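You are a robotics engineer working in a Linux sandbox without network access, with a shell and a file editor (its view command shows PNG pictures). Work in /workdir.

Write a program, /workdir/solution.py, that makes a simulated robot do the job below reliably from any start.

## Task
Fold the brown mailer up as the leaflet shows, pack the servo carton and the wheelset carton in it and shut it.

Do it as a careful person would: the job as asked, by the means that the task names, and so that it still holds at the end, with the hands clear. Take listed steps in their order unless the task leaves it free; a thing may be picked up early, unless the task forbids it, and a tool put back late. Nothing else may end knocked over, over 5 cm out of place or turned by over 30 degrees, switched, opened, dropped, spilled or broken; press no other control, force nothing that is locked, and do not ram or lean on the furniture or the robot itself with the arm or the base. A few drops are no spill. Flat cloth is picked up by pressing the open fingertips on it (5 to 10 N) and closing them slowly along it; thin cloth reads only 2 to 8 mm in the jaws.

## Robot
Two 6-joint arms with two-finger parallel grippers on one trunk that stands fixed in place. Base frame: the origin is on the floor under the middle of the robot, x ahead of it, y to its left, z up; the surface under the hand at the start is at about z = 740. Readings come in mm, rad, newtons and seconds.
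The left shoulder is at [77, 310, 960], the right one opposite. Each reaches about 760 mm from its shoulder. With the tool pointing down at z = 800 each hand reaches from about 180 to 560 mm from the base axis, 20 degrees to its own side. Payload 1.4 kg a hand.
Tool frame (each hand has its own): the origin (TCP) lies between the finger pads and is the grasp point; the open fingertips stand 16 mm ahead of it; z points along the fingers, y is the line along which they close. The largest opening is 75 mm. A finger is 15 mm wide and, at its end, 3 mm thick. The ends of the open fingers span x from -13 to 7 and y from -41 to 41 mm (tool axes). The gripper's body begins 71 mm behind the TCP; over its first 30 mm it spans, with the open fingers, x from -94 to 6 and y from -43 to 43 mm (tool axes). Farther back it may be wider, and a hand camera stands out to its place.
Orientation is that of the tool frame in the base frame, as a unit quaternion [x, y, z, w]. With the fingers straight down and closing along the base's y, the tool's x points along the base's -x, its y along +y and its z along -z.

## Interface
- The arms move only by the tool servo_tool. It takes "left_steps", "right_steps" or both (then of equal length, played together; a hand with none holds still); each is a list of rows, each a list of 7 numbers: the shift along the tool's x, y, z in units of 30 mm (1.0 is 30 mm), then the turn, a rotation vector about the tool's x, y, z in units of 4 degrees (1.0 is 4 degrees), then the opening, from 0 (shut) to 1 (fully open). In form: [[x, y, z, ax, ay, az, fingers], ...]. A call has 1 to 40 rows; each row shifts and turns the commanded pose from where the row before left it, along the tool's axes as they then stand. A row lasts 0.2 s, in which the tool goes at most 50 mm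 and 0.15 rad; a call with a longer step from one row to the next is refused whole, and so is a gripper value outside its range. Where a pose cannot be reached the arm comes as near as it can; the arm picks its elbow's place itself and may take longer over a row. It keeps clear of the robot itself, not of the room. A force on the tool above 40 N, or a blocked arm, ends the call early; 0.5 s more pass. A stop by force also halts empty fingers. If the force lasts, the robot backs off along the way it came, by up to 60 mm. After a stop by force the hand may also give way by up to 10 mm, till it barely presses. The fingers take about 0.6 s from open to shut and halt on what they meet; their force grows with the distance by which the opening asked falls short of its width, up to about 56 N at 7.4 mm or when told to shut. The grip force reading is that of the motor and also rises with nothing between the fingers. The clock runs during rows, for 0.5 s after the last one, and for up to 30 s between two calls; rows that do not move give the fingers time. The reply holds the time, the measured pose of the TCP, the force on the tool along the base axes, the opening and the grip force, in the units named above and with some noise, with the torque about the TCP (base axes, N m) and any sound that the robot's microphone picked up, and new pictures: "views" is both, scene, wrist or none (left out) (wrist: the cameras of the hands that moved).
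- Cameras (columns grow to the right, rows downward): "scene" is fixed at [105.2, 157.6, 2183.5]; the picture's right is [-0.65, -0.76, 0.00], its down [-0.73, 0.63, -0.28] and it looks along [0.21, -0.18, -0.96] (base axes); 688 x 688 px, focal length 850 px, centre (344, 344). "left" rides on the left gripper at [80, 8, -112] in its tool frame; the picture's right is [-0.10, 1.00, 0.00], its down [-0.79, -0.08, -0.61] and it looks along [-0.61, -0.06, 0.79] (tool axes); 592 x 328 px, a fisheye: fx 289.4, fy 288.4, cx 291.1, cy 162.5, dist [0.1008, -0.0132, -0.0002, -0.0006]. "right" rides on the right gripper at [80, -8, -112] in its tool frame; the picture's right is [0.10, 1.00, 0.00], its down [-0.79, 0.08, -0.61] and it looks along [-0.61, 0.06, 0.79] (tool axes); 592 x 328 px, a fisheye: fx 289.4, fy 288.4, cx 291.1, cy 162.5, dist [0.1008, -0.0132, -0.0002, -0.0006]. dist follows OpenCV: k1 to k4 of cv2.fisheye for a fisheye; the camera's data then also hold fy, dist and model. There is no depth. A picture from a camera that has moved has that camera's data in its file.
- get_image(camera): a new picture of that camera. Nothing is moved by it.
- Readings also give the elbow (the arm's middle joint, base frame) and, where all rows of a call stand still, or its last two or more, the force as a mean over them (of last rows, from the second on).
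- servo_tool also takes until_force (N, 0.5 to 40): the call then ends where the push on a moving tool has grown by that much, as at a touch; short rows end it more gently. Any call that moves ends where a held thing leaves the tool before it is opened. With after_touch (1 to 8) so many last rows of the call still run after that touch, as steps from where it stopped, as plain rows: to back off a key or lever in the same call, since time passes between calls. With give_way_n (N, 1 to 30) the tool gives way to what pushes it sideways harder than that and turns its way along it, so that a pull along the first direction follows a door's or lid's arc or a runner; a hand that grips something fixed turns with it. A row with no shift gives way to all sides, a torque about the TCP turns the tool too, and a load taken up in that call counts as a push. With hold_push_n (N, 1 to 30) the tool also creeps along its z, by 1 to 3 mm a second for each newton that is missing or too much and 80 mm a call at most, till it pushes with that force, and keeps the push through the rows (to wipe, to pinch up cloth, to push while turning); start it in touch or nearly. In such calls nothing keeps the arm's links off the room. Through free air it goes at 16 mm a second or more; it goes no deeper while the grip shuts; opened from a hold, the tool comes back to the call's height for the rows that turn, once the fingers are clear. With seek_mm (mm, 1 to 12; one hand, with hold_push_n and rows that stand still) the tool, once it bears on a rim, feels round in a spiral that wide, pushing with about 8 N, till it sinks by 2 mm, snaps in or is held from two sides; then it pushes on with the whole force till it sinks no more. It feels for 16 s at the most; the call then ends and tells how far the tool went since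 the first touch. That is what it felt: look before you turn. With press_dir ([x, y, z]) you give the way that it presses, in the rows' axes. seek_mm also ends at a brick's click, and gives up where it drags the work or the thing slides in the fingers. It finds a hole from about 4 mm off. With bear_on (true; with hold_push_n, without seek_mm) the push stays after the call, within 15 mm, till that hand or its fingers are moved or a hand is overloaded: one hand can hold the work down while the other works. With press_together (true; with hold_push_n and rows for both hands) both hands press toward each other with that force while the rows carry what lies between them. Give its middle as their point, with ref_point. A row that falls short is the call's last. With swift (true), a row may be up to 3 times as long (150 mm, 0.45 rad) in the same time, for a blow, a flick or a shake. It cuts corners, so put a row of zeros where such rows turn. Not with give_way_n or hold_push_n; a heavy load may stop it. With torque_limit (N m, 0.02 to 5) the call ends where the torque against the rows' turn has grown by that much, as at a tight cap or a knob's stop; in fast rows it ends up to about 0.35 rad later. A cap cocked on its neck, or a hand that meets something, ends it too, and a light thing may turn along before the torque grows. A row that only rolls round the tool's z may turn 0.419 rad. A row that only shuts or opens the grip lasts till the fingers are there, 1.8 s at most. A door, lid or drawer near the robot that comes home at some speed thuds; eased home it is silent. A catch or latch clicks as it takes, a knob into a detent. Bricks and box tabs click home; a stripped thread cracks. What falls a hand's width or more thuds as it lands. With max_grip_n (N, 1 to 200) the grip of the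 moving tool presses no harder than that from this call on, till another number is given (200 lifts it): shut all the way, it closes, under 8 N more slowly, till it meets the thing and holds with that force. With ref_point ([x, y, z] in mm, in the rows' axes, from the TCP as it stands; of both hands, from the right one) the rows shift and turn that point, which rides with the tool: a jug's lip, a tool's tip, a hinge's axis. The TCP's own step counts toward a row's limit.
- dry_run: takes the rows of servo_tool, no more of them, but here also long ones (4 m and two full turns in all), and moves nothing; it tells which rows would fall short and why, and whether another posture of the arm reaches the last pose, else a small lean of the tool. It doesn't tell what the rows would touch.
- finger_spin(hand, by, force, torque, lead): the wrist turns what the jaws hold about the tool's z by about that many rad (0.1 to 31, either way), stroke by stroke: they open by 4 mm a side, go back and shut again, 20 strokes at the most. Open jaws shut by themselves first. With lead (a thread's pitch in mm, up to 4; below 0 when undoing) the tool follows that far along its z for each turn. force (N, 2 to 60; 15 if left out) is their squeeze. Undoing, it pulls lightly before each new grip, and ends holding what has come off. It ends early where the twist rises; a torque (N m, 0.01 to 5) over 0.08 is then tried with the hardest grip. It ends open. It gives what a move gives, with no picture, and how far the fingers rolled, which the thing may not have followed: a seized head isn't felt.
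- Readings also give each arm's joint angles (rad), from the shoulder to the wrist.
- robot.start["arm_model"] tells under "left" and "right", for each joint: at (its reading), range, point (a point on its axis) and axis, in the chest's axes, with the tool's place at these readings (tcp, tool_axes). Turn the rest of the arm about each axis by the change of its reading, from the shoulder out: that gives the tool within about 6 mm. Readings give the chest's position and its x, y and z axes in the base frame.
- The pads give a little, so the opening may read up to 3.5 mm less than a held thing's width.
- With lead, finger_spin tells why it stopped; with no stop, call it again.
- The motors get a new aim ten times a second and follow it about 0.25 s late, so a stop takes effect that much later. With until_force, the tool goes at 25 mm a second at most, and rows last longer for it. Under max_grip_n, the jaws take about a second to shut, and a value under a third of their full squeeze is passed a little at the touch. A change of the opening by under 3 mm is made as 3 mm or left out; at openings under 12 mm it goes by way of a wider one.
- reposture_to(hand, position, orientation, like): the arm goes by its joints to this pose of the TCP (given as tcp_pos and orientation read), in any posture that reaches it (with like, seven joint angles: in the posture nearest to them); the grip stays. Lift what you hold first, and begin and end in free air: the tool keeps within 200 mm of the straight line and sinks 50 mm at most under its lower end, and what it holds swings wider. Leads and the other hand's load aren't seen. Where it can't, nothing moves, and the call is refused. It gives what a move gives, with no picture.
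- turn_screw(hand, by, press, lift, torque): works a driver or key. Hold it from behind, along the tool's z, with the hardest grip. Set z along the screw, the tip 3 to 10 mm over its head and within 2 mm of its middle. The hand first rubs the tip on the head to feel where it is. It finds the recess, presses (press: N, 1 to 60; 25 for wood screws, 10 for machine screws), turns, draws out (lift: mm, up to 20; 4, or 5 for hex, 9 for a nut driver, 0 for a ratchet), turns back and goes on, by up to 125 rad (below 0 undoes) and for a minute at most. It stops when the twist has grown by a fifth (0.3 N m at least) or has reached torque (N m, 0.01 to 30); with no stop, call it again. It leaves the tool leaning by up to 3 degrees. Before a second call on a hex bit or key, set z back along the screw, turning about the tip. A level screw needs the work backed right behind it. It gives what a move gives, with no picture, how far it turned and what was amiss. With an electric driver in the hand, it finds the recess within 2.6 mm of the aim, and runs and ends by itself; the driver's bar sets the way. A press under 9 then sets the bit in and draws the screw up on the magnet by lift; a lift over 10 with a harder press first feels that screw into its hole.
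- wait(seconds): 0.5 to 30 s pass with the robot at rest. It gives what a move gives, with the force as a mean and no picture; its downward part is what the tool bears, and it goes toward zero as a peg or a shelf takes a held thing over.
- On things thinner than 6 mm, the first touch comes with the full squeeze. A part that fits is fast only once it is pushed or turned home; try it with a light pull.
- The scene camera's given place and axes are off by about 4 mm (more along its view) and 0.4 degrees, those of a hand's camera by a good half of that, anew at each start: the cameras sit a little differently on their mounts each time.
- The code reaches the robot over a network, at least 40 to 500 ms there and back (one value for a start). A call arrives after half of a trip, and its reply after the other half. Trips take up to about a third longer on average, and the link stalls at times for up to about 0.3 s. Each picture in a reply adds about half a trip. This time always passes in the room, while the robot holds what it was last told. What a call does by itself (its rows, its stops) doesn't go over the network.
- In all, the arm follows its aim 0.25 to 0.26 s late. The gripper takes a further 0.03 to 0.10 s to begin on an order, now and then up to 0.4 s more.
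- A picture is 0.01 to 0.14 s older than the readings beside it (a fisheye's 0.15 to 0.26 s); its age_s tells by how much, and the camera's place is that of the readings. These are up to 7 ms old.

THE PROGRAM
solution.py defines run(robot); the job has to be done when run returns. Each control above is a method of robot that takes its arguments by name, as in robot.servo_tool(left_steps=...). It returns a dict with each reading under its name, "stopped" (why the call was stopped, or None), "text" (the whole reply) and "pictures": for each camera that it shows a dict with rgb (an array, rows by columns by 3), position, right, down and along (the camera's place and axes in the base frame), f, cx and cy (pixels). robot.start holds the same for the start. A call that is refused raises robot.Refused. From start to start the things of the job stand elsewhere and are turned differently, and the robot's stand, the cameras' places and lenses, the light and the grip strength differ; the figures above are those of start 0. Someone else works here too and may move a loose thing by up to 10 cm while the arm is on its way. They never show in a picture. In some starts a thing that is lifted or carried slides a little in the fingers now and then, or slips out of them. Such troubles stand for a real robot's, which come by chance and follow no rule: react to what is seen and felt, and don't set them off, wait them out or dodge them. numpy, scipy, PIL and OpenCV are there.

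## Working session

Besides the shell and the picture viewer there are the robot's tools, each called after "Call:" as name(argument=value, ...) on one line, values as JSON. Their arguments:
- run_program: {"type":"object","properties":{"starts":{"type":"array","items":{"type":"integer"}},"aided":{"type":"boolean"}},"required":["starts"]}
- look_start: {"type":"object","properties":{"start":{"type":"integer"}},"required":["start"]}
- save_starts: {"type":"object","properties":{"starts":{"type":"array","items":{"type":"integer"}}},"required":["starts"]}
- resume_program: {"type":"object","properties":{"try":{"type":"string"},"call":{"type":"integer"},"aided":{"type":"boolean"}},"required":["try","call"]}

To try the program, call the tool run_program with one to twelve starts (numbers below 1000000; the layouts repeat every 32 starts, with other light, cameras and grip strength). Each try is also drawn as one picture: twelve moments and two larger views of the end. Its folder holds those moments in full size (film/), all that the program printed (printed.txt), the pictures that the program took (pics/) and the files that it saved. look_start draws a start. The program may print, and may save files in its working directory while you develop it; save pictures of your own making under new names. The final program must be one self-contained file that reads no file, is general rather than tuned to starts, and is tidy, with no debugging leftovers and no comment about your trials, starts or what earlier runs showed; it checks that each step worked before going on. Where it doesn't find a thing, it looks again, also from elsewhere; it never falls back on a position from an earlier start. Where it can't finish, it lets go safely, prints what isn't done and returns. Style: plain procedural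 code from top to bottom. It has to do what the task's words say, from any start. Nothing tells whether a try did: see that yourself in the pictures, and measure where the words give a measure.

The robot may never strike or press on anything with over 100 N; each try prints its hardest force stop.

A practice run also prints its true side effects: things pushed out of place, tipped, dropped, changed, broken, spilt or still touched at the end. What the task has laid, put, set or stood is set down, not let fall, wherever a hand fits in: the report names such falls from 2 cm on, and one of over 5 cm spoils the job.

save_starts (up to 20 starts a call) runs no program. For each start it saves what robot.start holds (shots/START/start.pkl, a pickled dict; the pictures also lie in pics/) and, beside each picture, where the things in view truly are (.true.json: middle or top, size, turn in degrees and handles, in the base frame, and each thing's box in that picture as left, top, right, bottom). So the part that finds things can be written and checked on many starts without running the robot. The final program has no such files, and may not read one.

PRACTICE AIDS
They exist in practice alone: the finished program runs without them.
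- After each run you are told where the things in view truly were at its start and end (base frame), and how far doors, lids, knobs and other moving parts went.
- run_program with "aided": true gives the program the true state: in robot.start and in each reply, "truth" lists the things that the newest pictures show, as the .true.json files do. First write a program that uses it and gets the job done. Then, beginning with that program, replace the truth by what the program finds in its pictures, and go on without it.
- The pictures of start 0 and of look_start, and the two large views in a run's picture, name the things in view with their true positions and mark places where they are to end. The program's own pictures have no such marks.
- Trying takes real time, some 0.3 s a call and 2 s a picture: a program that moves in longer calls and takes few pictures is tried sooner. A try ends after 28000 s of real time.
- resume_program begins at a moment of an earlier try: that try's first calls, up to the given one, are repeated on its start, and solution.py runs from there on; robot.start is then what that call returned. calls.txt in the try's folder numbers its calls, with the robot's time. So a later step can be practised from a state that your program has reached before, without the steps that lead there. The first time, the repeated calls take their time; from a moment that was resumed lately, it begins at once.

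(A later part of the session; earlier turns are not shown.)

View /workdir/v/a.png

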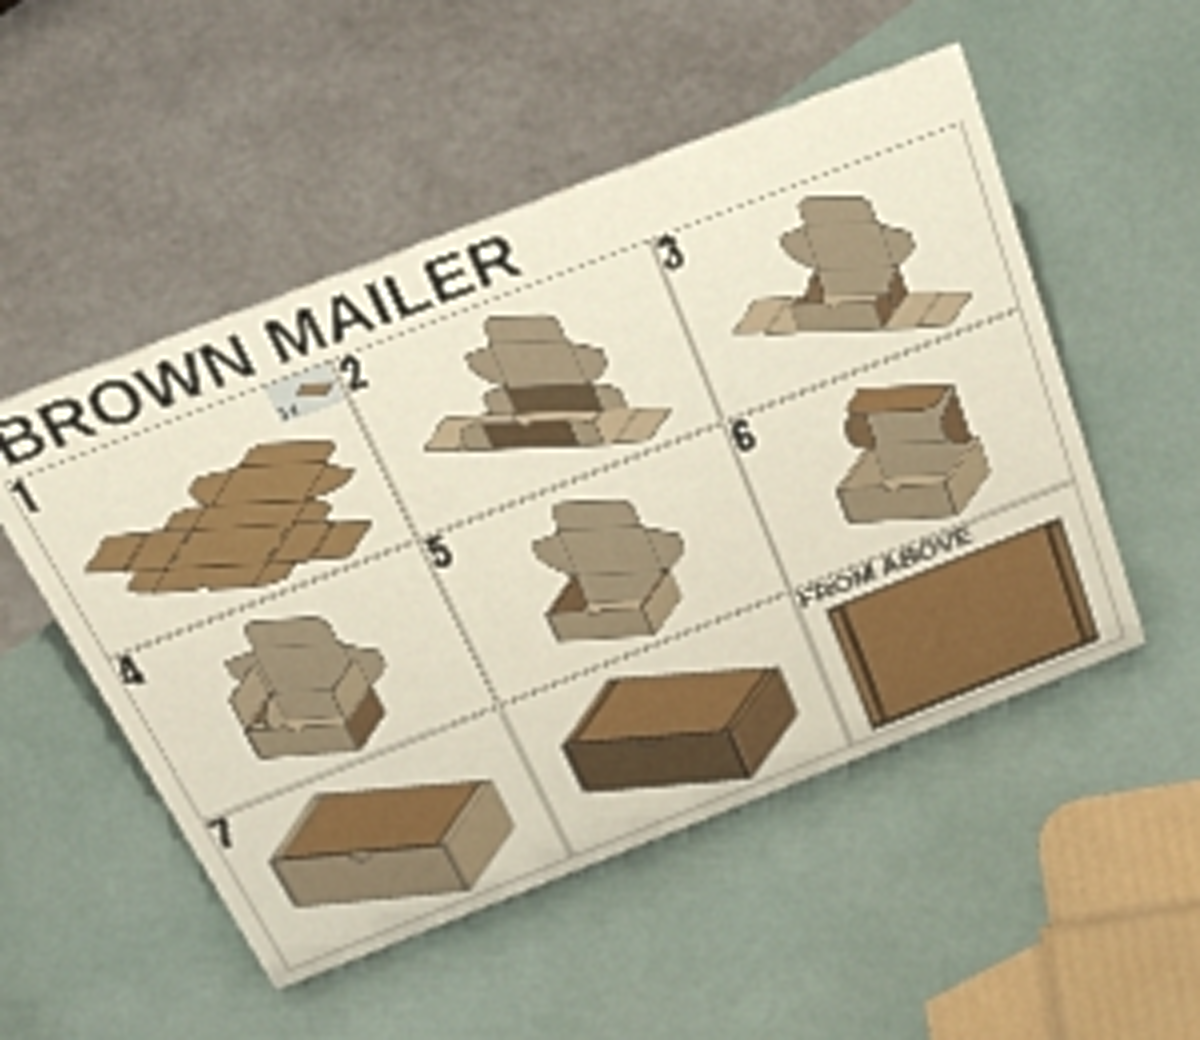

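View /workdir/v/b.png

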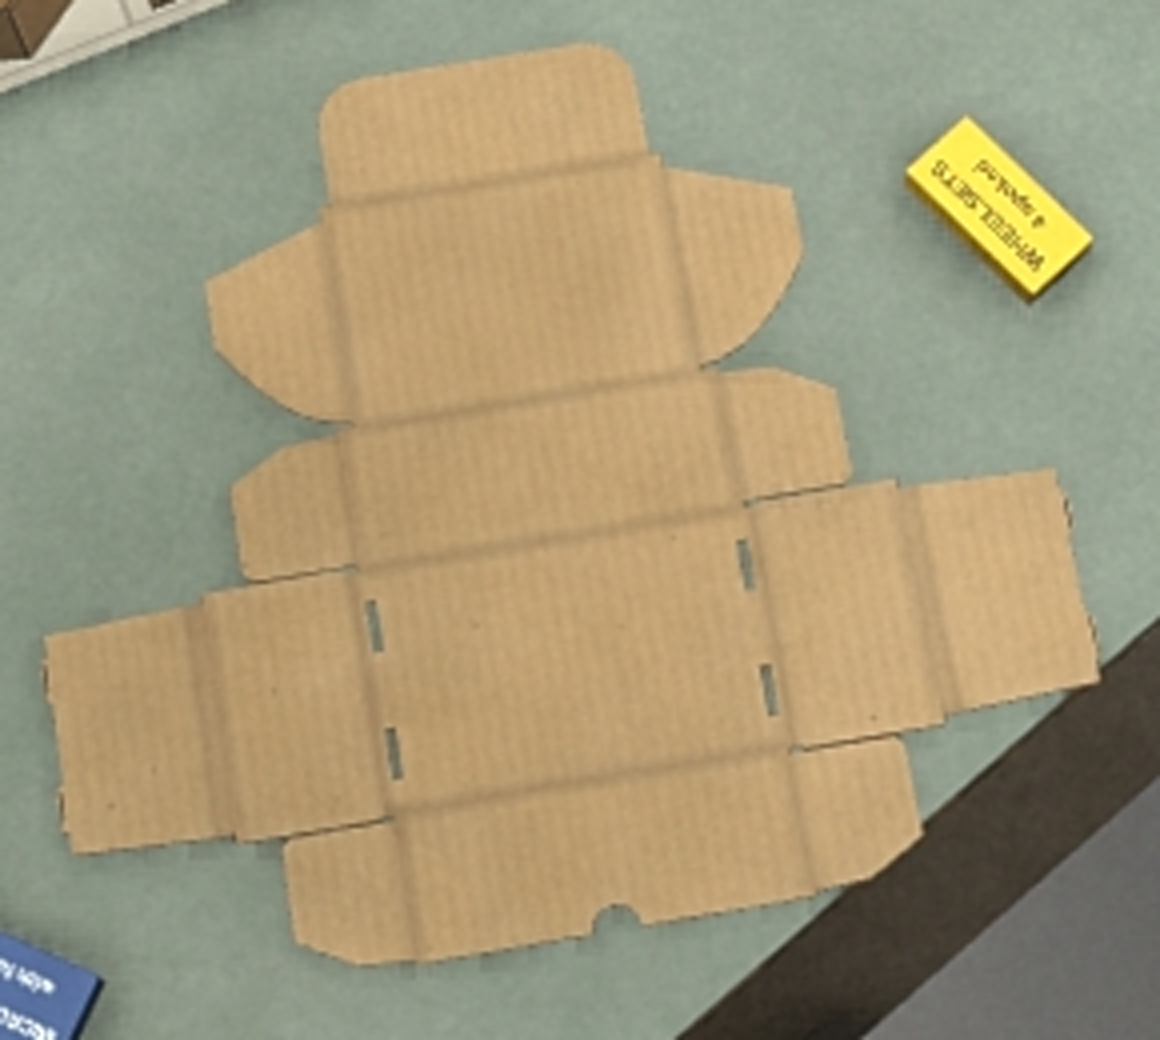

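View /workdir/v/m0.png

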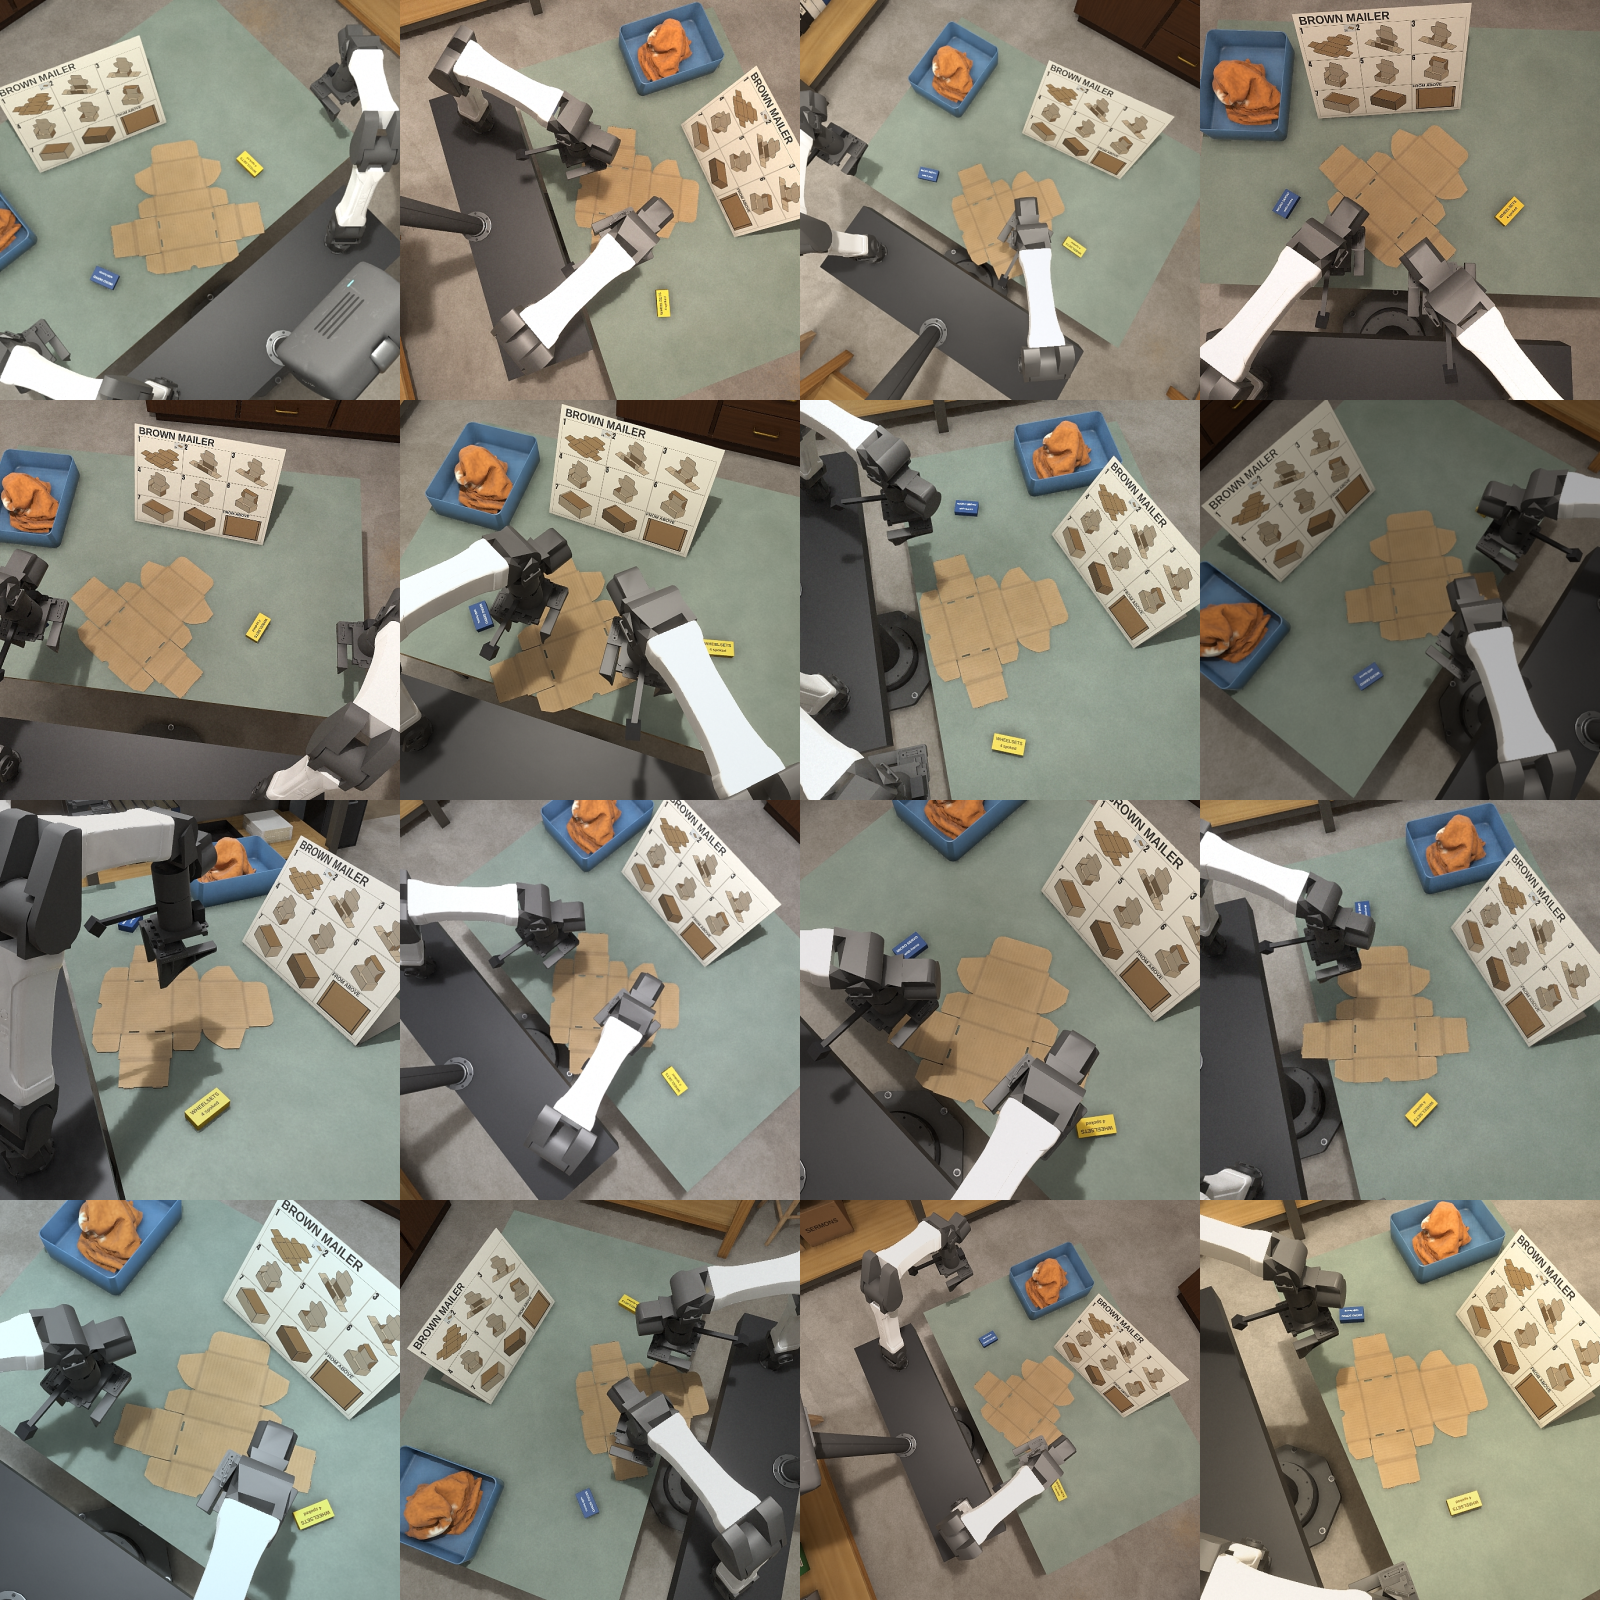

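View /workdir/v/m1.png

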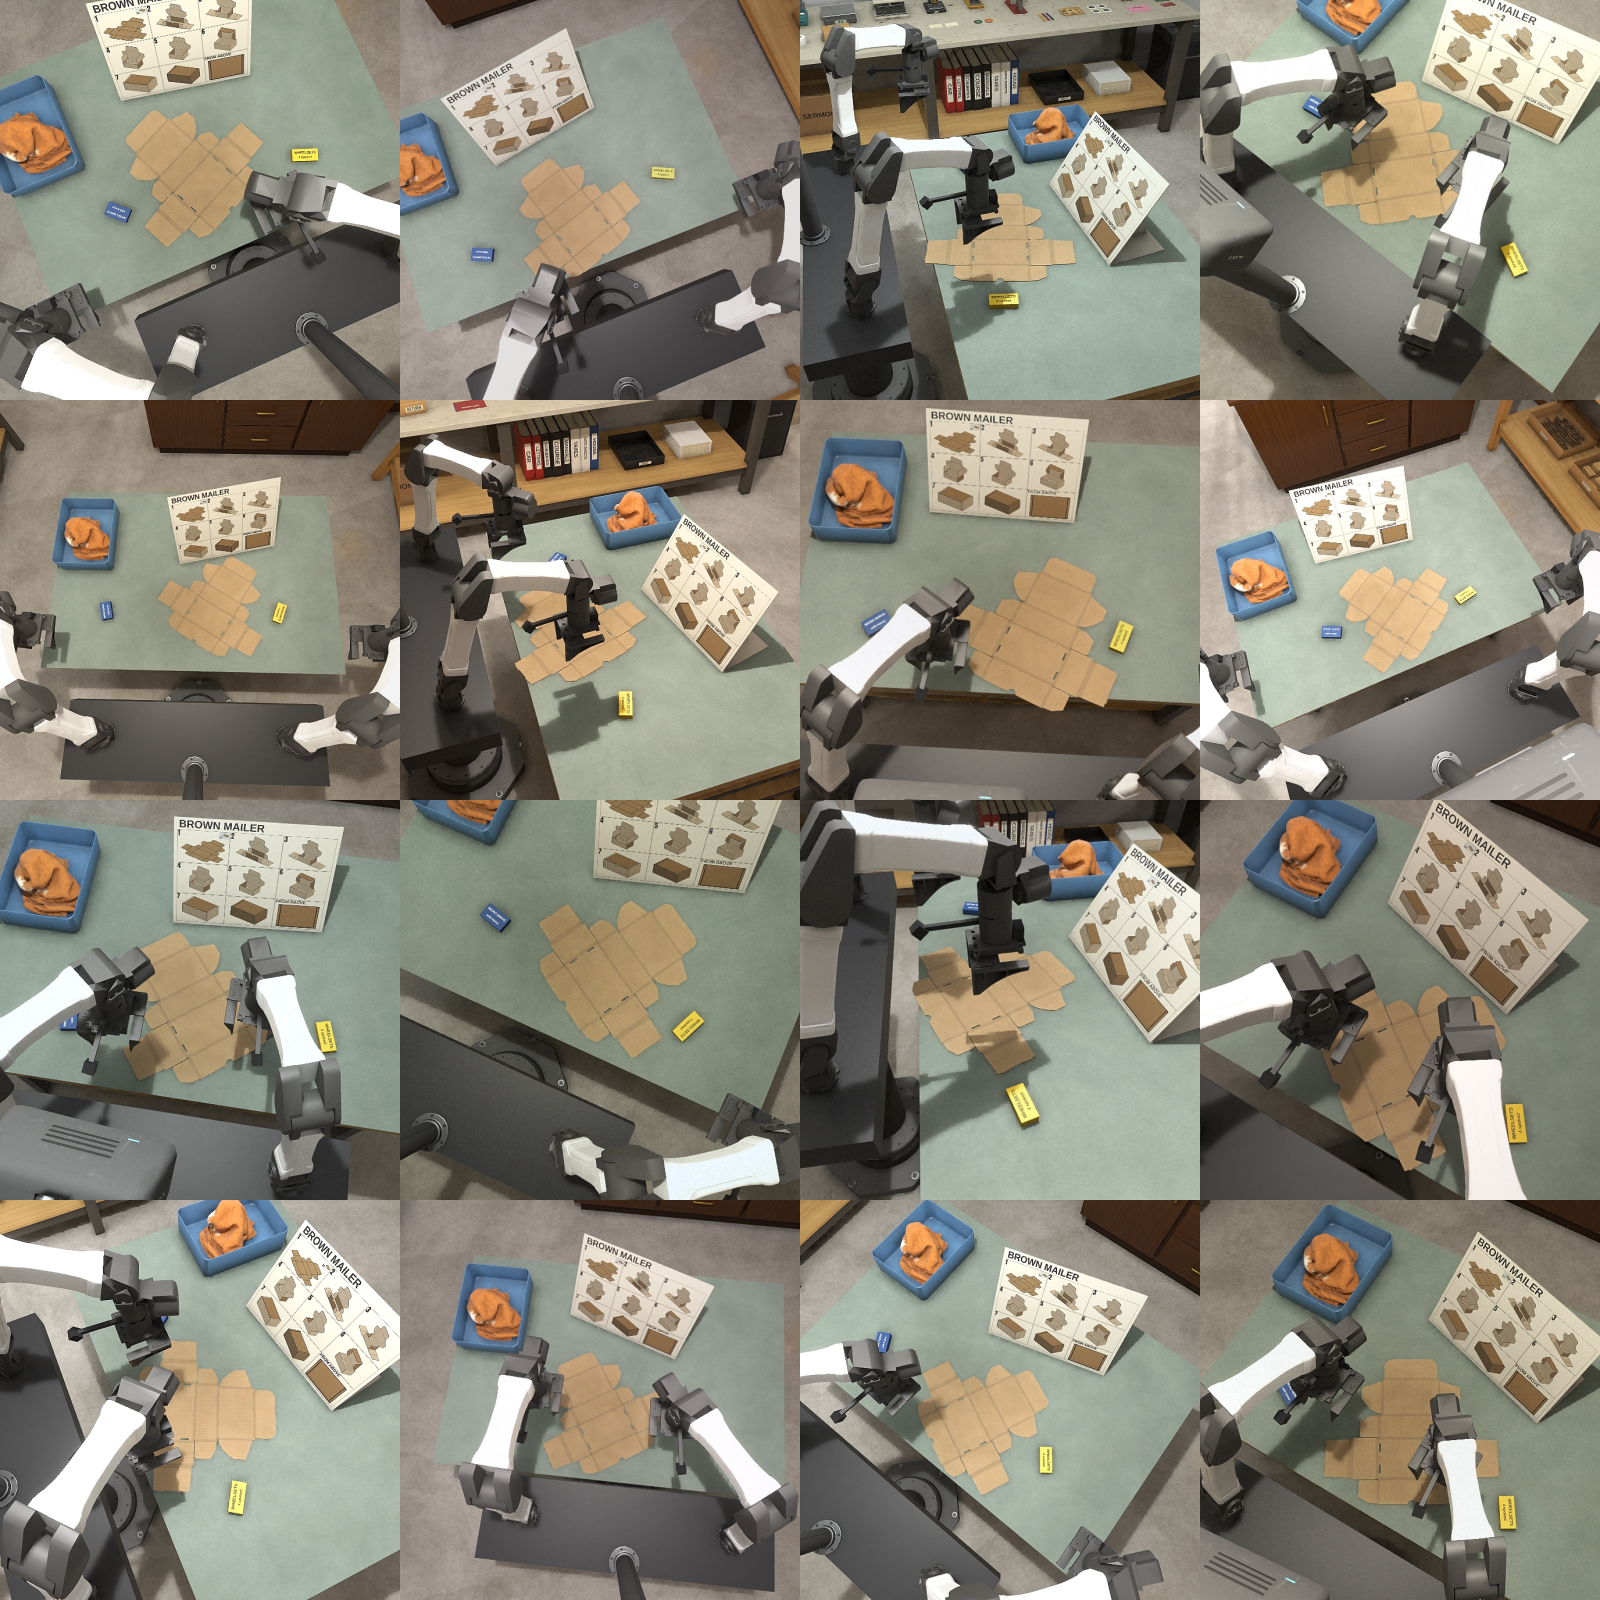

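```bash
cd /workdir; python3 -c "
import cv2
im=cv2.imread('shots/12/pics/000_scene.png')
cv2.imwrite('v/a.png',cv2.resize(im[0:390,370:688],None,fx=3.5,fy=3.5,interpolation=cv2.INTER_CUBIC))
"
python3 - <<'E'
import json,pickle
names={}
for i in range(32):
  for c in ['scene','left','right']:
    t=json.load(open(f'/workdir/shots/{i}/pics/000_{c}.true.json'))['things']
    for x in t: names.setdefault(x['name'],[]).append((i,x))
for n,v in names.items(): print(n,len(v),v[0])
E
```

```text
brown mailer 96 (0, {'name': 'brown mailer', 'centre': [372.0, -31.0, 741.0], 'size': [176.0, 108.0, 3.0], 'yaw': -121.0, 'tilt': 0, 'foot_top_z': [740.0, 743.0], 'box': [268, 356, 379, 434]})
servo carton 96 (0, {'name': 'servo carton', 'centre': [417.0, 243.0, 750.0], 'size': [72.0, 44.0, 20.0], 'yaw': 26.0, 'tilt': 0, 'foot_top_z': [740.0, 760.0], 'box': [155, 457, 206, 499]})
brown mailer inside 96 (0, {'name': 'brown mailer inside', 'top': [376.0, -33.0, 743.0], 'size': [132.0, 81.0], 'yaw': -121.0})
wheelset carton 96 (0, {'name': 'wheelset carton', 'centre': [402.0, -308.0, 749.0], 'size': [80.0, 38.0, 19.0], 'yaw': 2.0, 'tilt': 0, 'foot_top_z': [740.0, 759.0], 'box': [406, 259, 453, 307]})
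brown mailer right inner wall 81 (0, {'name': 'brown mailer right inner wall', 'centre': [273.0, -196.0, 741.0], 'handles': [[261.0, -217.0, 741.0]], 'moves': 'turns', 'axis': [-0.86, 0.52, 0.0], 'pivot': [290.0, -168.0, 741.0], 'now': 0.0, 'shut_open': [90.0, 0.0], 'box': [408, 347, 455, 408]})
brown mailer right lid wing 30 (0, {'name': 'brown mailer right lid wing', 'centre': [467.0, -206.0, 741.0], 'handles': [[463.0, -232.0, 741.0]], 'moves': 'turns', 'axis': [-0.86, 0.52, 0.0], 'pivot': [478.0, -185.0, 741.0], 'now': 0.0, 'shut_open': [90.0, 0.0], 'box': [346, 272, 381, 321]})
brown mailer left front ear 75 (0, {'name': 'brown mailer left front ear', 'centre': [355.0, 106.0, 741.0], 'handles': [[368.0, 119.0, 741.0]], 'moves': 'turns', 'axis': [0.86, -0.52, 0.0], 'pivot': [341.0, 87.0, 741.0], 'now': -0.0, 'shut_open': [90.0, 0.0], 'box': [251, 435, 284, 472]})
brown mailer right wall top 84 (0, {'name': 'brown mailer right wall top', 'centre': [291.0, -166.0, 741.0], 'moves': 'turns', 'axis': [-0.86, 0.52, 0.0], 'pivot': [293.0, -163.0, 741.0], 'now': 0.0, 'shut_open': [90.0, 0.0], 'box': [405, 352, 419, 409]})
brown mailer right back ear 69 (0, {'name': 'brown mailer right back ear', 'centre': [389.0, -168.0, 741.0], 'handles': [[376.0, -182.0, 741.0]], 'moves': 'turns', 'axis': [-0.86, 0.52, 0.0], 'pivot': [403.0, -149.0, 741.0], 'now': 0.0, 'shut_open': [90.0, 0.0], 'box': [360, 322, 393, 355]})
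brown mailer left inner wall 69 (0, {'name': 'brown mailer left inner wall', 'centre': [471.0, 133.0, 741.0], 'handles': [[484.0, 154.0, 741.0]], 'moves': 'turns', 'axis': [0.86, -0.52, 0.0], 'pivot': [455.0, 106.0, 741.0], 'now': 0.0, 'shut_open': [90.0, 0.0], 'box': [190, 382, 235, 444]})
brown mailer front wall 84 (1, {'name': 'brown mailer front wall', 'centre': [305.0, 25.0, 741.0], 'moves': 'turns', 'axis': [0.46, 0.89, 0.0], 'pivot': [334.0, 10.0, 741.0], 'now': 0.0, 'shut_open': [90.0, 0.0], 'box': [301, 279, 345, 368]})
brown mailer right front ear 87 (1, {'name': 'brown mailer right front ear', 'centre': [256.0, -72.0, 741.0], 'handles': [[251.0, -90.0, 741.0]], 'moves': 'turns', 'axis': [-0.89, 0.46, 0.0], 'pivot': [265.0, -50.0, 741.0], 'now': -0.0, 'shut_open': [90.0, 0.0], 'box': [301, 363, 333, 392]})
brown mailer right outer wall 81 (1, {'name': 'brown mailer right outer wall', 'centre': [326.0, -122.0, 741.0], 'moves': 'turns', 'axis': [-0.89, 0.46, 0.0], 'pivot': [341.0, -93.0, 741.0], 'now': -0.0, 'shut_open': [90.0, 0.0], 'box': [329, 369, 358, 404]})
brown mailer left outer wall 81 (1, {'name': 'brown mailer left outer wall', 'centre': [437.0, 93.0, 741.0], 'moves': 'turns', 'axis': [0.89, -0.46, 0.0], 'pivot': [422.0, 64.0, 741.0], 'now': -0.0, 'shut_open': [90.0, 0.0], 'box': [355, 253, 405, 288]})
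brown mailer left wall top 75 (1, {'name': 'brown mailer left wall top', 'centre': [454.0, 125.0, 741.0], 'moves': 'turns', 'axis': [0.89, -0.46, 0.0], 'pivot': [452.0, 122.0, 741.0], 'now': 0.0, 'shut_open': [90.0, 0.0], 'box': [377, 250, 403, 257]})
brown mailer back wall 84 (1, {'name': 'brown mailer back wall', 'centre': [459.0, -54.0, 741.0], 'moves': 'turns', 'axis': [-0.46, -0.89, 0.0], 'pivot': [430.0, -39.0, 741.0], 'now': -0.0, 'shut_open': [90.0, 0.0], 'box': [392, 290, 434, 367]})
brown mailer left back ear 75 (1, {'name': 'brown mailer left back ear', 'centre': [507.0, 43.0, 741.0], 'handles': [[512.0, 61.0, 741.0]], 'moves': 'turns', 'axis': [0.89, -0.46, 0.0], 'pivot': [498.0, 21.0, 741.0], 'now': 0.0, 'shut_open': [90.0, 0.0], 'box': [402, 266, 433, 294]})
brown mailer lid 24 (2, {'name': 'brown mailer lid', 'centre': [494.0, -53.0, 741.0], 'moves': 'turns', 'axis': [-0.59, -0.81, 0.0], 'pivot': [452.0, -22.0, 741.0], 'now': -0.0, 'shut_open': [90.0, 0.0], 'box': [365, 312, 435, 384]})
brown mailer tuck flap 15 (2, {'name': 'brown mailer tuck flap', 'centre': [560.0, -101.0, 741.0], 'handles': [[577.0, -113.0, 741.0]], 'moves': 'turns', 'axis': [-0.59, -0.81, 0.0], 'pivot': [536.0, -84.0, 741.0], 'now': -0.0, 'shut_open': [90.0, 0.0], 'box': [409, 307, 455, 374]})
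brown mailer left lid wing 36 (5, {'name': 'brown mailer left lid wing', 'centre': [427.0, 235.0, 741.0], 'handles': [[420.0, 260.0, 741.0]], 'moves': 'turns', 'axis': [0.78, 0.62, 0.0], 'pivot': [441.0, 215.0, 741.0], 'now': 0.0, 'shut_open': [90.0, 0.0]})
```

View /workdir/v/a.png

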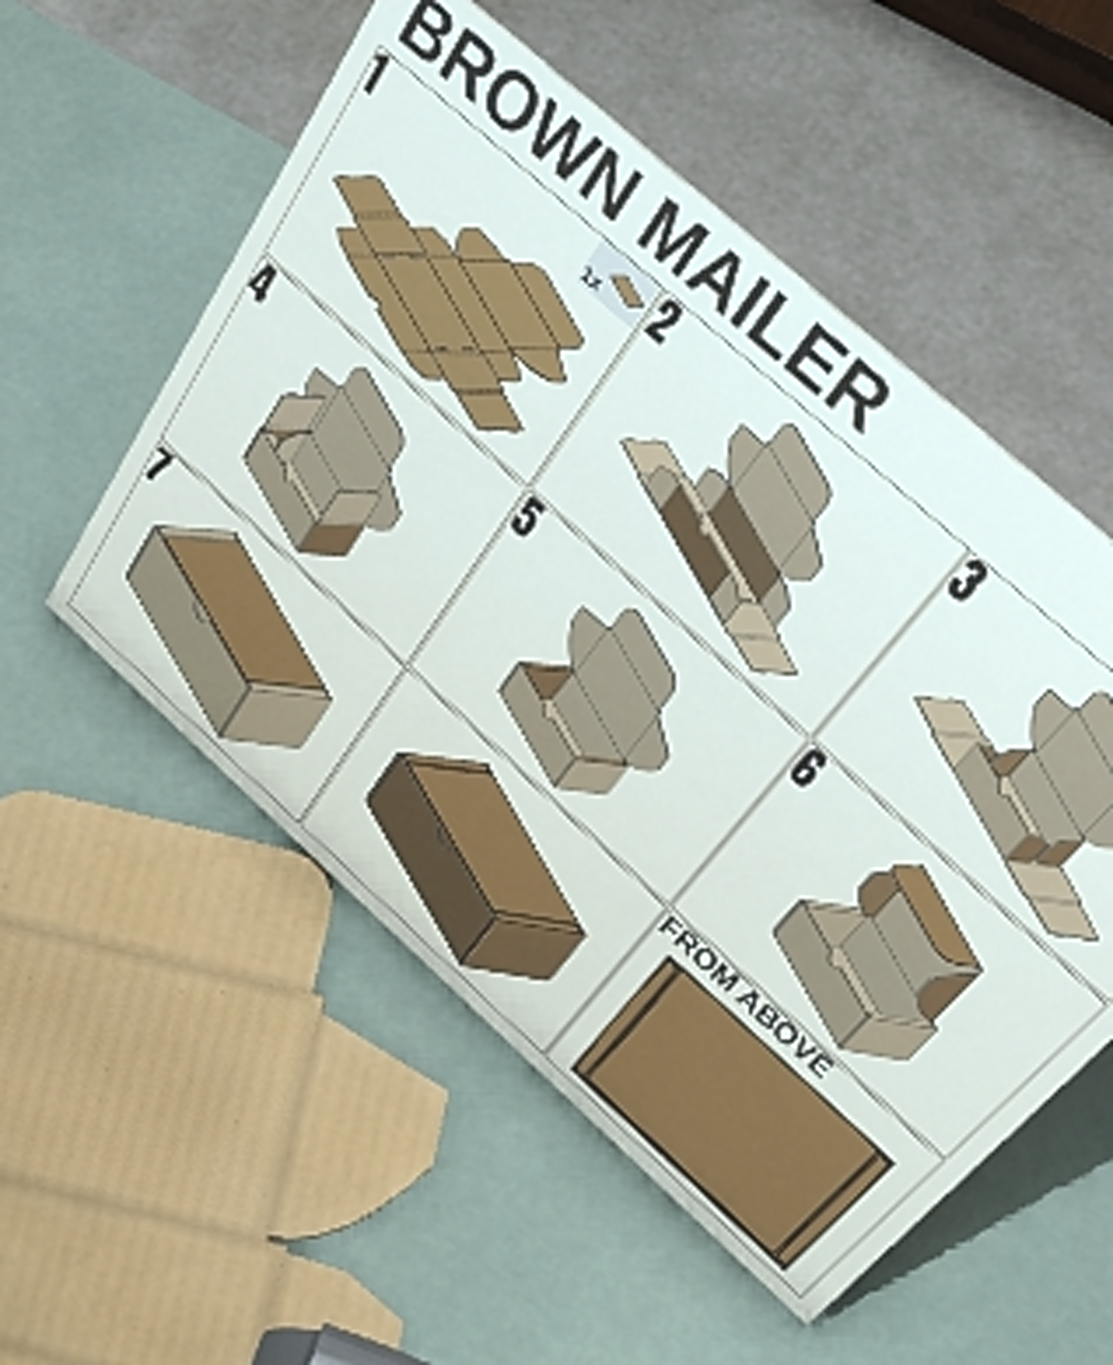

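```bash
cd /workdir; cat > geo0.py <<'E'
import json,pickle,numpy as np,cv2
acc={}
poses={}
for i in range(32):
    T={}
    for c in ['scene','left','right']:
        for x in json.load(open(f'shots/{i}/pics/000_{c}.true.json'))['things']: T[x['name']]=x
    m=T['brown mailer']; c=np.array(m['centre'][:2]); a=np.radians(m['yaw'])
    R=np.array([[np.cos(a),-np.sin(a)],[np.sin(a),np.cos(a)]])
    poses[i]=(c,a)
    for n,x in T.items():
        if 'pivot' in x:
            h=x.get('handles',[[np.nan]*3])[0]
            acc.setdefault(n,[]).append(np.r_[(np.array(x['centre'][:2])-c)@R,(np.array(x['pivot'][:2])-c)@R,(np.array(h[:2])-c)@R,np.array(x['axis'][:2])@R,x['now'],x['centre'][2]])
        if 'top' in x: acc.setdefault(n,[]).append(np.r_[(np.array(x['top'][:2])-c)@R])
np.set_printoptions(precision=1,suppress=True,linewidth=200)
for n,v in sorted(acc.items()): print(n.ljust(32),len(v),np.mean(v,0),np.max(np.nan_to_num(np.std(v,0))).round(2))
S=3
def rect(i):
    d=pickle.load(open(f'shots/{i}/start.pkl','rb'))['pictures']['scene']
    c,a=poses[i]
    R=np.array([[np.cos(a),-np.sin(a)],[np.sin(a),np.cos(a)]])
    u,v=np.meshgrid(np.arange(-250*S,250*S)/S,np.arange(300*S,-140*S,-1)/S)
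    P=np.stack([u,v],-1)@R.T+c
    P=np.concatenate([P,np.full(u.shape+(1,),743.)],-1)-d['position']
    z=P@d['along']
    return cv2.remap(d['rgb'][...,::-1].copy(),(d['cx']+d['f']*(P@d['right'])/z).astype('f4'),(d['cy']+d['f']*(P@d['down'])/z).astype('f4'),cv2.INTER_CUBIC)
for i in (4,6,15,25): cv2.imwrite(f'v/r{i}.png',rect(i))
E
python3 geo0.py
```

```text
brown mailer back wall           28 [  0.1  86.7   0.1  54.    nan   nan   1.   -0.    0.  741. ] 0.63
brown mailer front wall          28 [ -0.1 -86.1  -0.1 -53.9   nan   nan  -1.    0.    0.  741. ] 0.49
brown mailer inside              32 [-0.   4.1] 0.45
brown mailer left back ear       25 [-108.7   85.2  -84.7   87.4 -126.7   81.4    0.     1.     0.   741. ] 0.88
brown mailer left front ear      25 [-108.9  -84.9  -85.   -87.  -127.1  -80.9    0.     1.     0.   741. ] 0.83
brown mailer left inner wall     23 [-192.     0.4 -160.     0.2 -216.5    0.4    0.     1.     0.   741. ] 1.18
brown mailer left lid wing       12 [-100.8  171.4  -76.6  170.  -124.9  181.8    0.     1.     0.   741. ] 1.31
brown mailer left outer wall     27 [-120.9    0.2  -88.2    0.1    nan    nan    0.     1.     0.   741. ] 0.68
brown mailer left wall top       25 [-156.8    0.3 -153.3    0.4    nan    nan    0.     1.     0.   741. ] 0.88
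brown mailer lid                 8 [  0.2 171.6  -0.1 119.    nan   nan   1.   -0.    0.  741. ] 1.17
brown mailer right back ear      23 [109.   84.9  85.1  87.2 127.1  81.1  -0.   -1.    0.  741. ] 0.73
brown mailer right front ear     29 [108.6 -85.1  84.8 -87.4 126.7 -81.4  -0.   -1.    0.  741. ] 0.68
brown mailer right inner wall    27 [192.   -0.3 160.2  -0.3 216.4  -0.3  -0.   -1.    0.  741. ] 1.04
brown mailer right lid wing      10 [101.1 171.6  77.  169.9 125.2 181.6  -0.   -1.    0.  741. ] 1.21
brown mailer right outer wall    27 [121.2  -0.2  88.3  -0.2   nan   nan  -0.   -1.    0.  741. ] 0.51
brown mailer right wall top      28 [157.   -0.3 153.3  -0.2   nan   nan  -0.   -1.    0.  741. ] 0.71
brown mailer tuck flap           5 [ -0.1 252.6   0.1 223.5  -0.2 273.7   1.   -0.    0.  741. ] 2.06
```

View /workdir/v/r15.png

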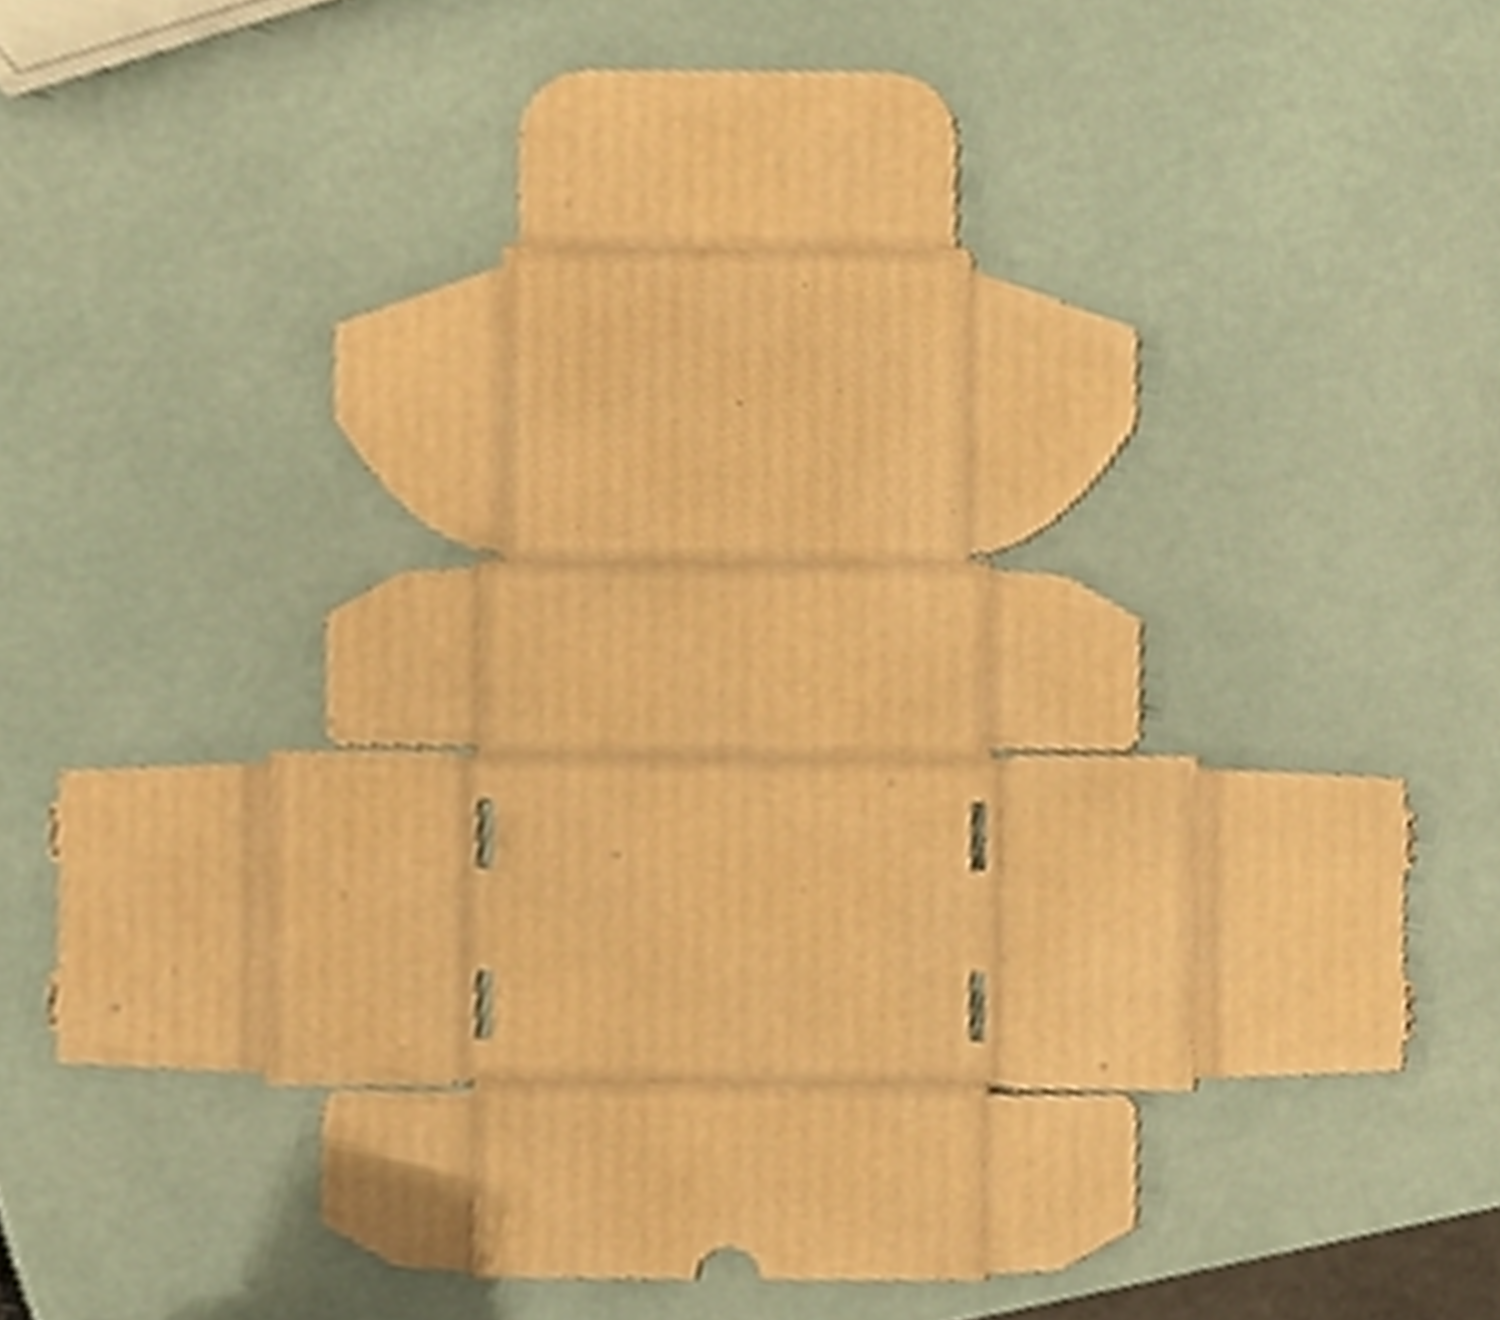

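```bash
cd /workdir; cat > kin.py <<'E'
import numpy as np, pickle
from scipy.spatial.transform import Rotation as Rot
np.set_printoptions(precision=2,suppress=True,linewidth=200)
JI=[0,1,3,4,5,6]
def rv(v): return Rot.from_rotvec(v).as_matrix()
class Arm:
    def __init__(s,start,hand):
        m=start['arm_model'][hand]
        s.at=np.array(m['at'])[JI]; s.rng=np.array(m['range'])[JI]
        s.pt=np.array(m['point'])[JI]+[0,0,960]; s.ax=np.array(m['axis'])[JI]; s.ax/=np.linalg.norm(s.ax,axis=1)[:,None]
        s.tcp=np.array(m['tcp'])+[0,0,960]; s.R=Rot.from_matrix(np.array(m['tool_axes']).T).as_matrix()
    def fk(s,q,full=False):
        R=np.eye(3);p=np.zeros(3);A=[];P=[]
        for i in range(6):
            A.append(R@s.ax[i]);P.append(R@s.pt[i]+p)
            r=rv(s.ax[i]*(q[i]-s.at[i])); p=p+R@(s.pt[i]-r@s.pt[i]); R=R@r
        if full: return R@s.tcp+p,R@s.R,np.array(P),np.array(A)
        return R@s.tcp+p,R@s.R
if __name__=='__main__':
    for i in (0,1,2,3,18):
        d=pickle.load(open(f'shots/{i}/start.pkl','rb'))
        for h in ('left','right'):
            a=Arm(d,h)
            p,R,P,A=a.fk(np.array([0,0,np.pi/2,0,np.pi/2,0]),True)
            print(i,h,p,R.ravel(),'\n',P.ravel(),'\n',A.ravel())
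            p,R=a.fk(np.array(d[h+'_joint angles'])[JI]); print('   chk',p-d[h+'_tcp_pos'], d['pictures'][h]['f'],d['pictures'][h]['cx'],d['pictures'][h]['cy'],d['pictures'][h]['dist'], R.T@(d['pictures'][h]['position']-p), R.T@d['pictures'][h]['along'])
E
python3 kin.py
python3 -c "
import cv2,numpy as np
a=[cv2.resize(cv2.imread(f'shots/{i}/pics/000_{c}.png'),None,fx=1.4,fy=1.4,interpolation=cv2.INTER_CUBIC) for i,c in ((1,'left'),(1,'right'),(5,'left'),(5,'right'))]
b=[cv2.resize(cv2.imread('shots/8/pics/000_scene.png')[20:340,100:420],(829,829),interpolation=cv2.INTER_CUBIC),cv2.resize(cv2.imread('shots/26/pics/000_scene.png')[50:370,150:470],(829,829),interpolation=cv2.INTER_CUBIC)]
b=[np.uint8(255*(x/255.)**0.6) for x in b]
cv2.imwrite('v/a.png',np.vstack([np.hstack(a[:2]),np.hstack(b)]))
"
```

```text
0 left [ 565.22  299.98 1240.08] [ 0.  0.  1. -0.  1. -0. -1. -0.  0.] 
 [  60.    300.    919.1    80.06  299.99  960.     79.96  299.99 1224.    324.96  300.   1284.02  398.93  299.95 1323.53  434.27  299.98 1284.09] 
 [ 0.  0. -1.  0.  1.  0.  0.  1. -0.  0.  1.  0. -0. -0.  1. -1.  0. -0.]
   chk [0.14 0.2  0.43] 289.4 291.1 162.5 [ 0.1  -0.01 -0.   -0.  ] [  79.55    6.91 -111.71] [-0.61 -0.06  0.79]
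0 right [ 565.21 -299.99 1240.08] [ 0.  0.  1.  0.  1. -0. -1.  0.  0.] 
 [  60.   -300.    919.1    79.95 -299.96  960.     80.01 -299.96 1224.01  324.97 -299.98 1284.01  398.91 -300.02 1323.55  434.28 -300.01 1284.09] 
 [ 0.  0.  1. -0.  1.  0. -0.  1. -0. -0.  1.  0.  0.  0. -1.  1.  0.  0.]
   chk [0.2  0.37 0.21] 289.4 291.1 162.5 [ 0.1  -0.01 -0.   -0.  ] [  80.19   -8.13 -111.59] [-0.61  0.06  0.79]
1 left [ 565.39  300.07 1240.05] [ 0. -0.  1. -0.  1.  0. -1. -0.  0.] 
 [  60.    300.    919.1    79.94  299.97  960.     80.05  299.96 1223.99  325.02  299.99 1284.05  399.07  300.   1323.53  434.32  300.   1284.06] 
 [ 0.  0. -1. -0.  1.  0. -0.  1.  0. -0.  1. -0. -0. -0.  1. -1. -0. -0.]
   chk [-0.09 -0.04  0.24] 289.4 291.1 162.5 [ 0.1  -0.01 -0.   -0.  ] [  79.53    7.12 -111.8 ] [-0.61 -0.06  0.79]
1 right [ 565.32 -299.99 1239.97] [-0. -0.  1. -0.  1.  0. -1. -0. -0.] 
 [  60.   -300.    919.1    79.97 -300.01  960.     80.02 -299.94 1223.99  324.99 -299.96 1283.97  399.02 -299.97 1323.49  434.29 -300.   1284.  ] 
 [ 0.  0.  1. -0.  1.  0. -0.  1. -0. -0.  1. -0. -0. -0. -1.  1.  0. -0.]
   chk [ 0.26 -0.05  0.1 ] 289.4 291.1 162.5 [ 0.1  -0.01 -0.   -0.  ] [  80.21   -7.89 -111.5 ] [-0.61  0.06  0.79]
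2 left [ 565.28  299.89 1239.88] [-0.  0.  1.  0.  1. -0. -1.  0. -0.] 
 [  60.    300.    919.1    80.05  299.98  960.     79.98  299.94 1223.97  325.03  299.96 1283.93  398.96  299.95 1323.42  434.33  299.93 1283.94] 
 [ 0.  0. -1.  0.  1.  0.  0.  1.  0.  0.  1.  0.  0. -0.  1. -1.  0.  0.]
   chk [-0.13  0.11  0.07] 289.4 291.1 162.5 [ 0.1  -0.01 -0.   -0.  ] [  79.05    6.97 -111.88] [-0.61 -0.06  0.79]
2 right [ 565.33 -299.95 1239.95] [-0. -0.  1.  0.  1.  0. -1.  0. -0.] 
 [  60.   -300.    919.1    79.98 -300.    960.     79.98 -299.92 1224.01  325.   -299.91 1284.02  399.04 -300.02 1323.5   434.3  -299.95 1283.99] 
 [ 0.  0.  1. -0.  1.  0. -0.  1.  0. -0.  1.  0. -0.  0. -1.  1.  0. -0.]
   chk [ 0.    0.17 -0.11] 289.4 291.1 162.5 [ 0.1  -0.01 -0.   -0.  ] [  79.77   -8.38 -112.02] [-0.61  0.06  0.79]
3 left [ 565.39  299.98 1239.96] [-0.  0.  1.  0.  1. -0. -1.  0. -0.] 
 [  60.    300.    919.1    79.97  299.93  960.     79.96  299.96 1223.99  325.01  299.96 1284.05  399.04  300.01 1323.5   434.31  300.02 1284.04] 
 [ 0.  0. -1.  0.  1.  0.  0.  1.  0.  0.  1. -0.  0. -0.  1. -1.  0.  0.]
   chk [-0.08  0.31 -0.1 ] 289.4 291.1 162.5 [ 0.1  -0.01 -0.   -0.  ] [  79.07    7.23 -112.17] [-0.61 -0.06  0.79]
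3 right [ 565.24 -300.06 1239.97] [-0.  0.  1. -0.  1. -0. -1. -0. -0.] 
 [  60.   -300.    919.1    80.01 -299.95  960.     80.03 -299.93 1224.    325.01 -299.94 1283.97  398.99 -299.97 1323.45  434.32 -299.98 1284.  ] 
 [ 0.  0.  1.  0.  1.  0.  0.  1. -0.  0.  1. -0. -0. -0. -1.  1. -0. -0.]
   chk [ 0.18  0.24 -0.01] 289.4 291.1 162.5 [ 0.1  -0.01 -0.   -0.  ] [  79.79   -8.41 -111.85] [-0.61  0.06  0.79]
18 left [ 565.34  299.99 1239.97] [-0. -0.  1.  0.  1.  0. -1.  0. -0.] 
 [  60.    300.    919.1    80.    299.99  960.     80.05  300.01 1224.01  324.99  299.95 1284.02  399.    300.06 1323.5   434.29  300.04 1284.08] 
 [ 0.  0. -1. -0.  1.  0. -0.  1. -0. -0.  1.  0.  0.  0.  1. -1. -0.  0.]
   chk [-0.44  0.09  0.08] 289.4 291.1 162.5 [ 0.1  -0.01 -0.   -0.  ] [  78.9     8.13 -112.2 ] [-0.61 -0.06  0.79]
18 right [ 565.27 -300.02 1240.09] [ 0. -0.  1. -0.  1.  0. -1. -0.  0.] 
 [  60.   -300.    919.1    79.99 -299.95  960.     79.97 -300.   1223.97  324.96 -300.   1284.02  398.98 -300.03 1323.5   434.26 -300.03 1283.99] 
 [ 0.  0.  1.  0.  1.  0.  0.  1. -0.  0.  1. -0.  0. -0. -1.  1.  0.  0.]
   chk [ 0.12 -0.44 -0.01] 289.4 291.1 162.5 [ 0.1  -0.01 -0.   -0.  ] [  79.04   -7.58 -111.92] [-0.61  0.06  0.79]
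```

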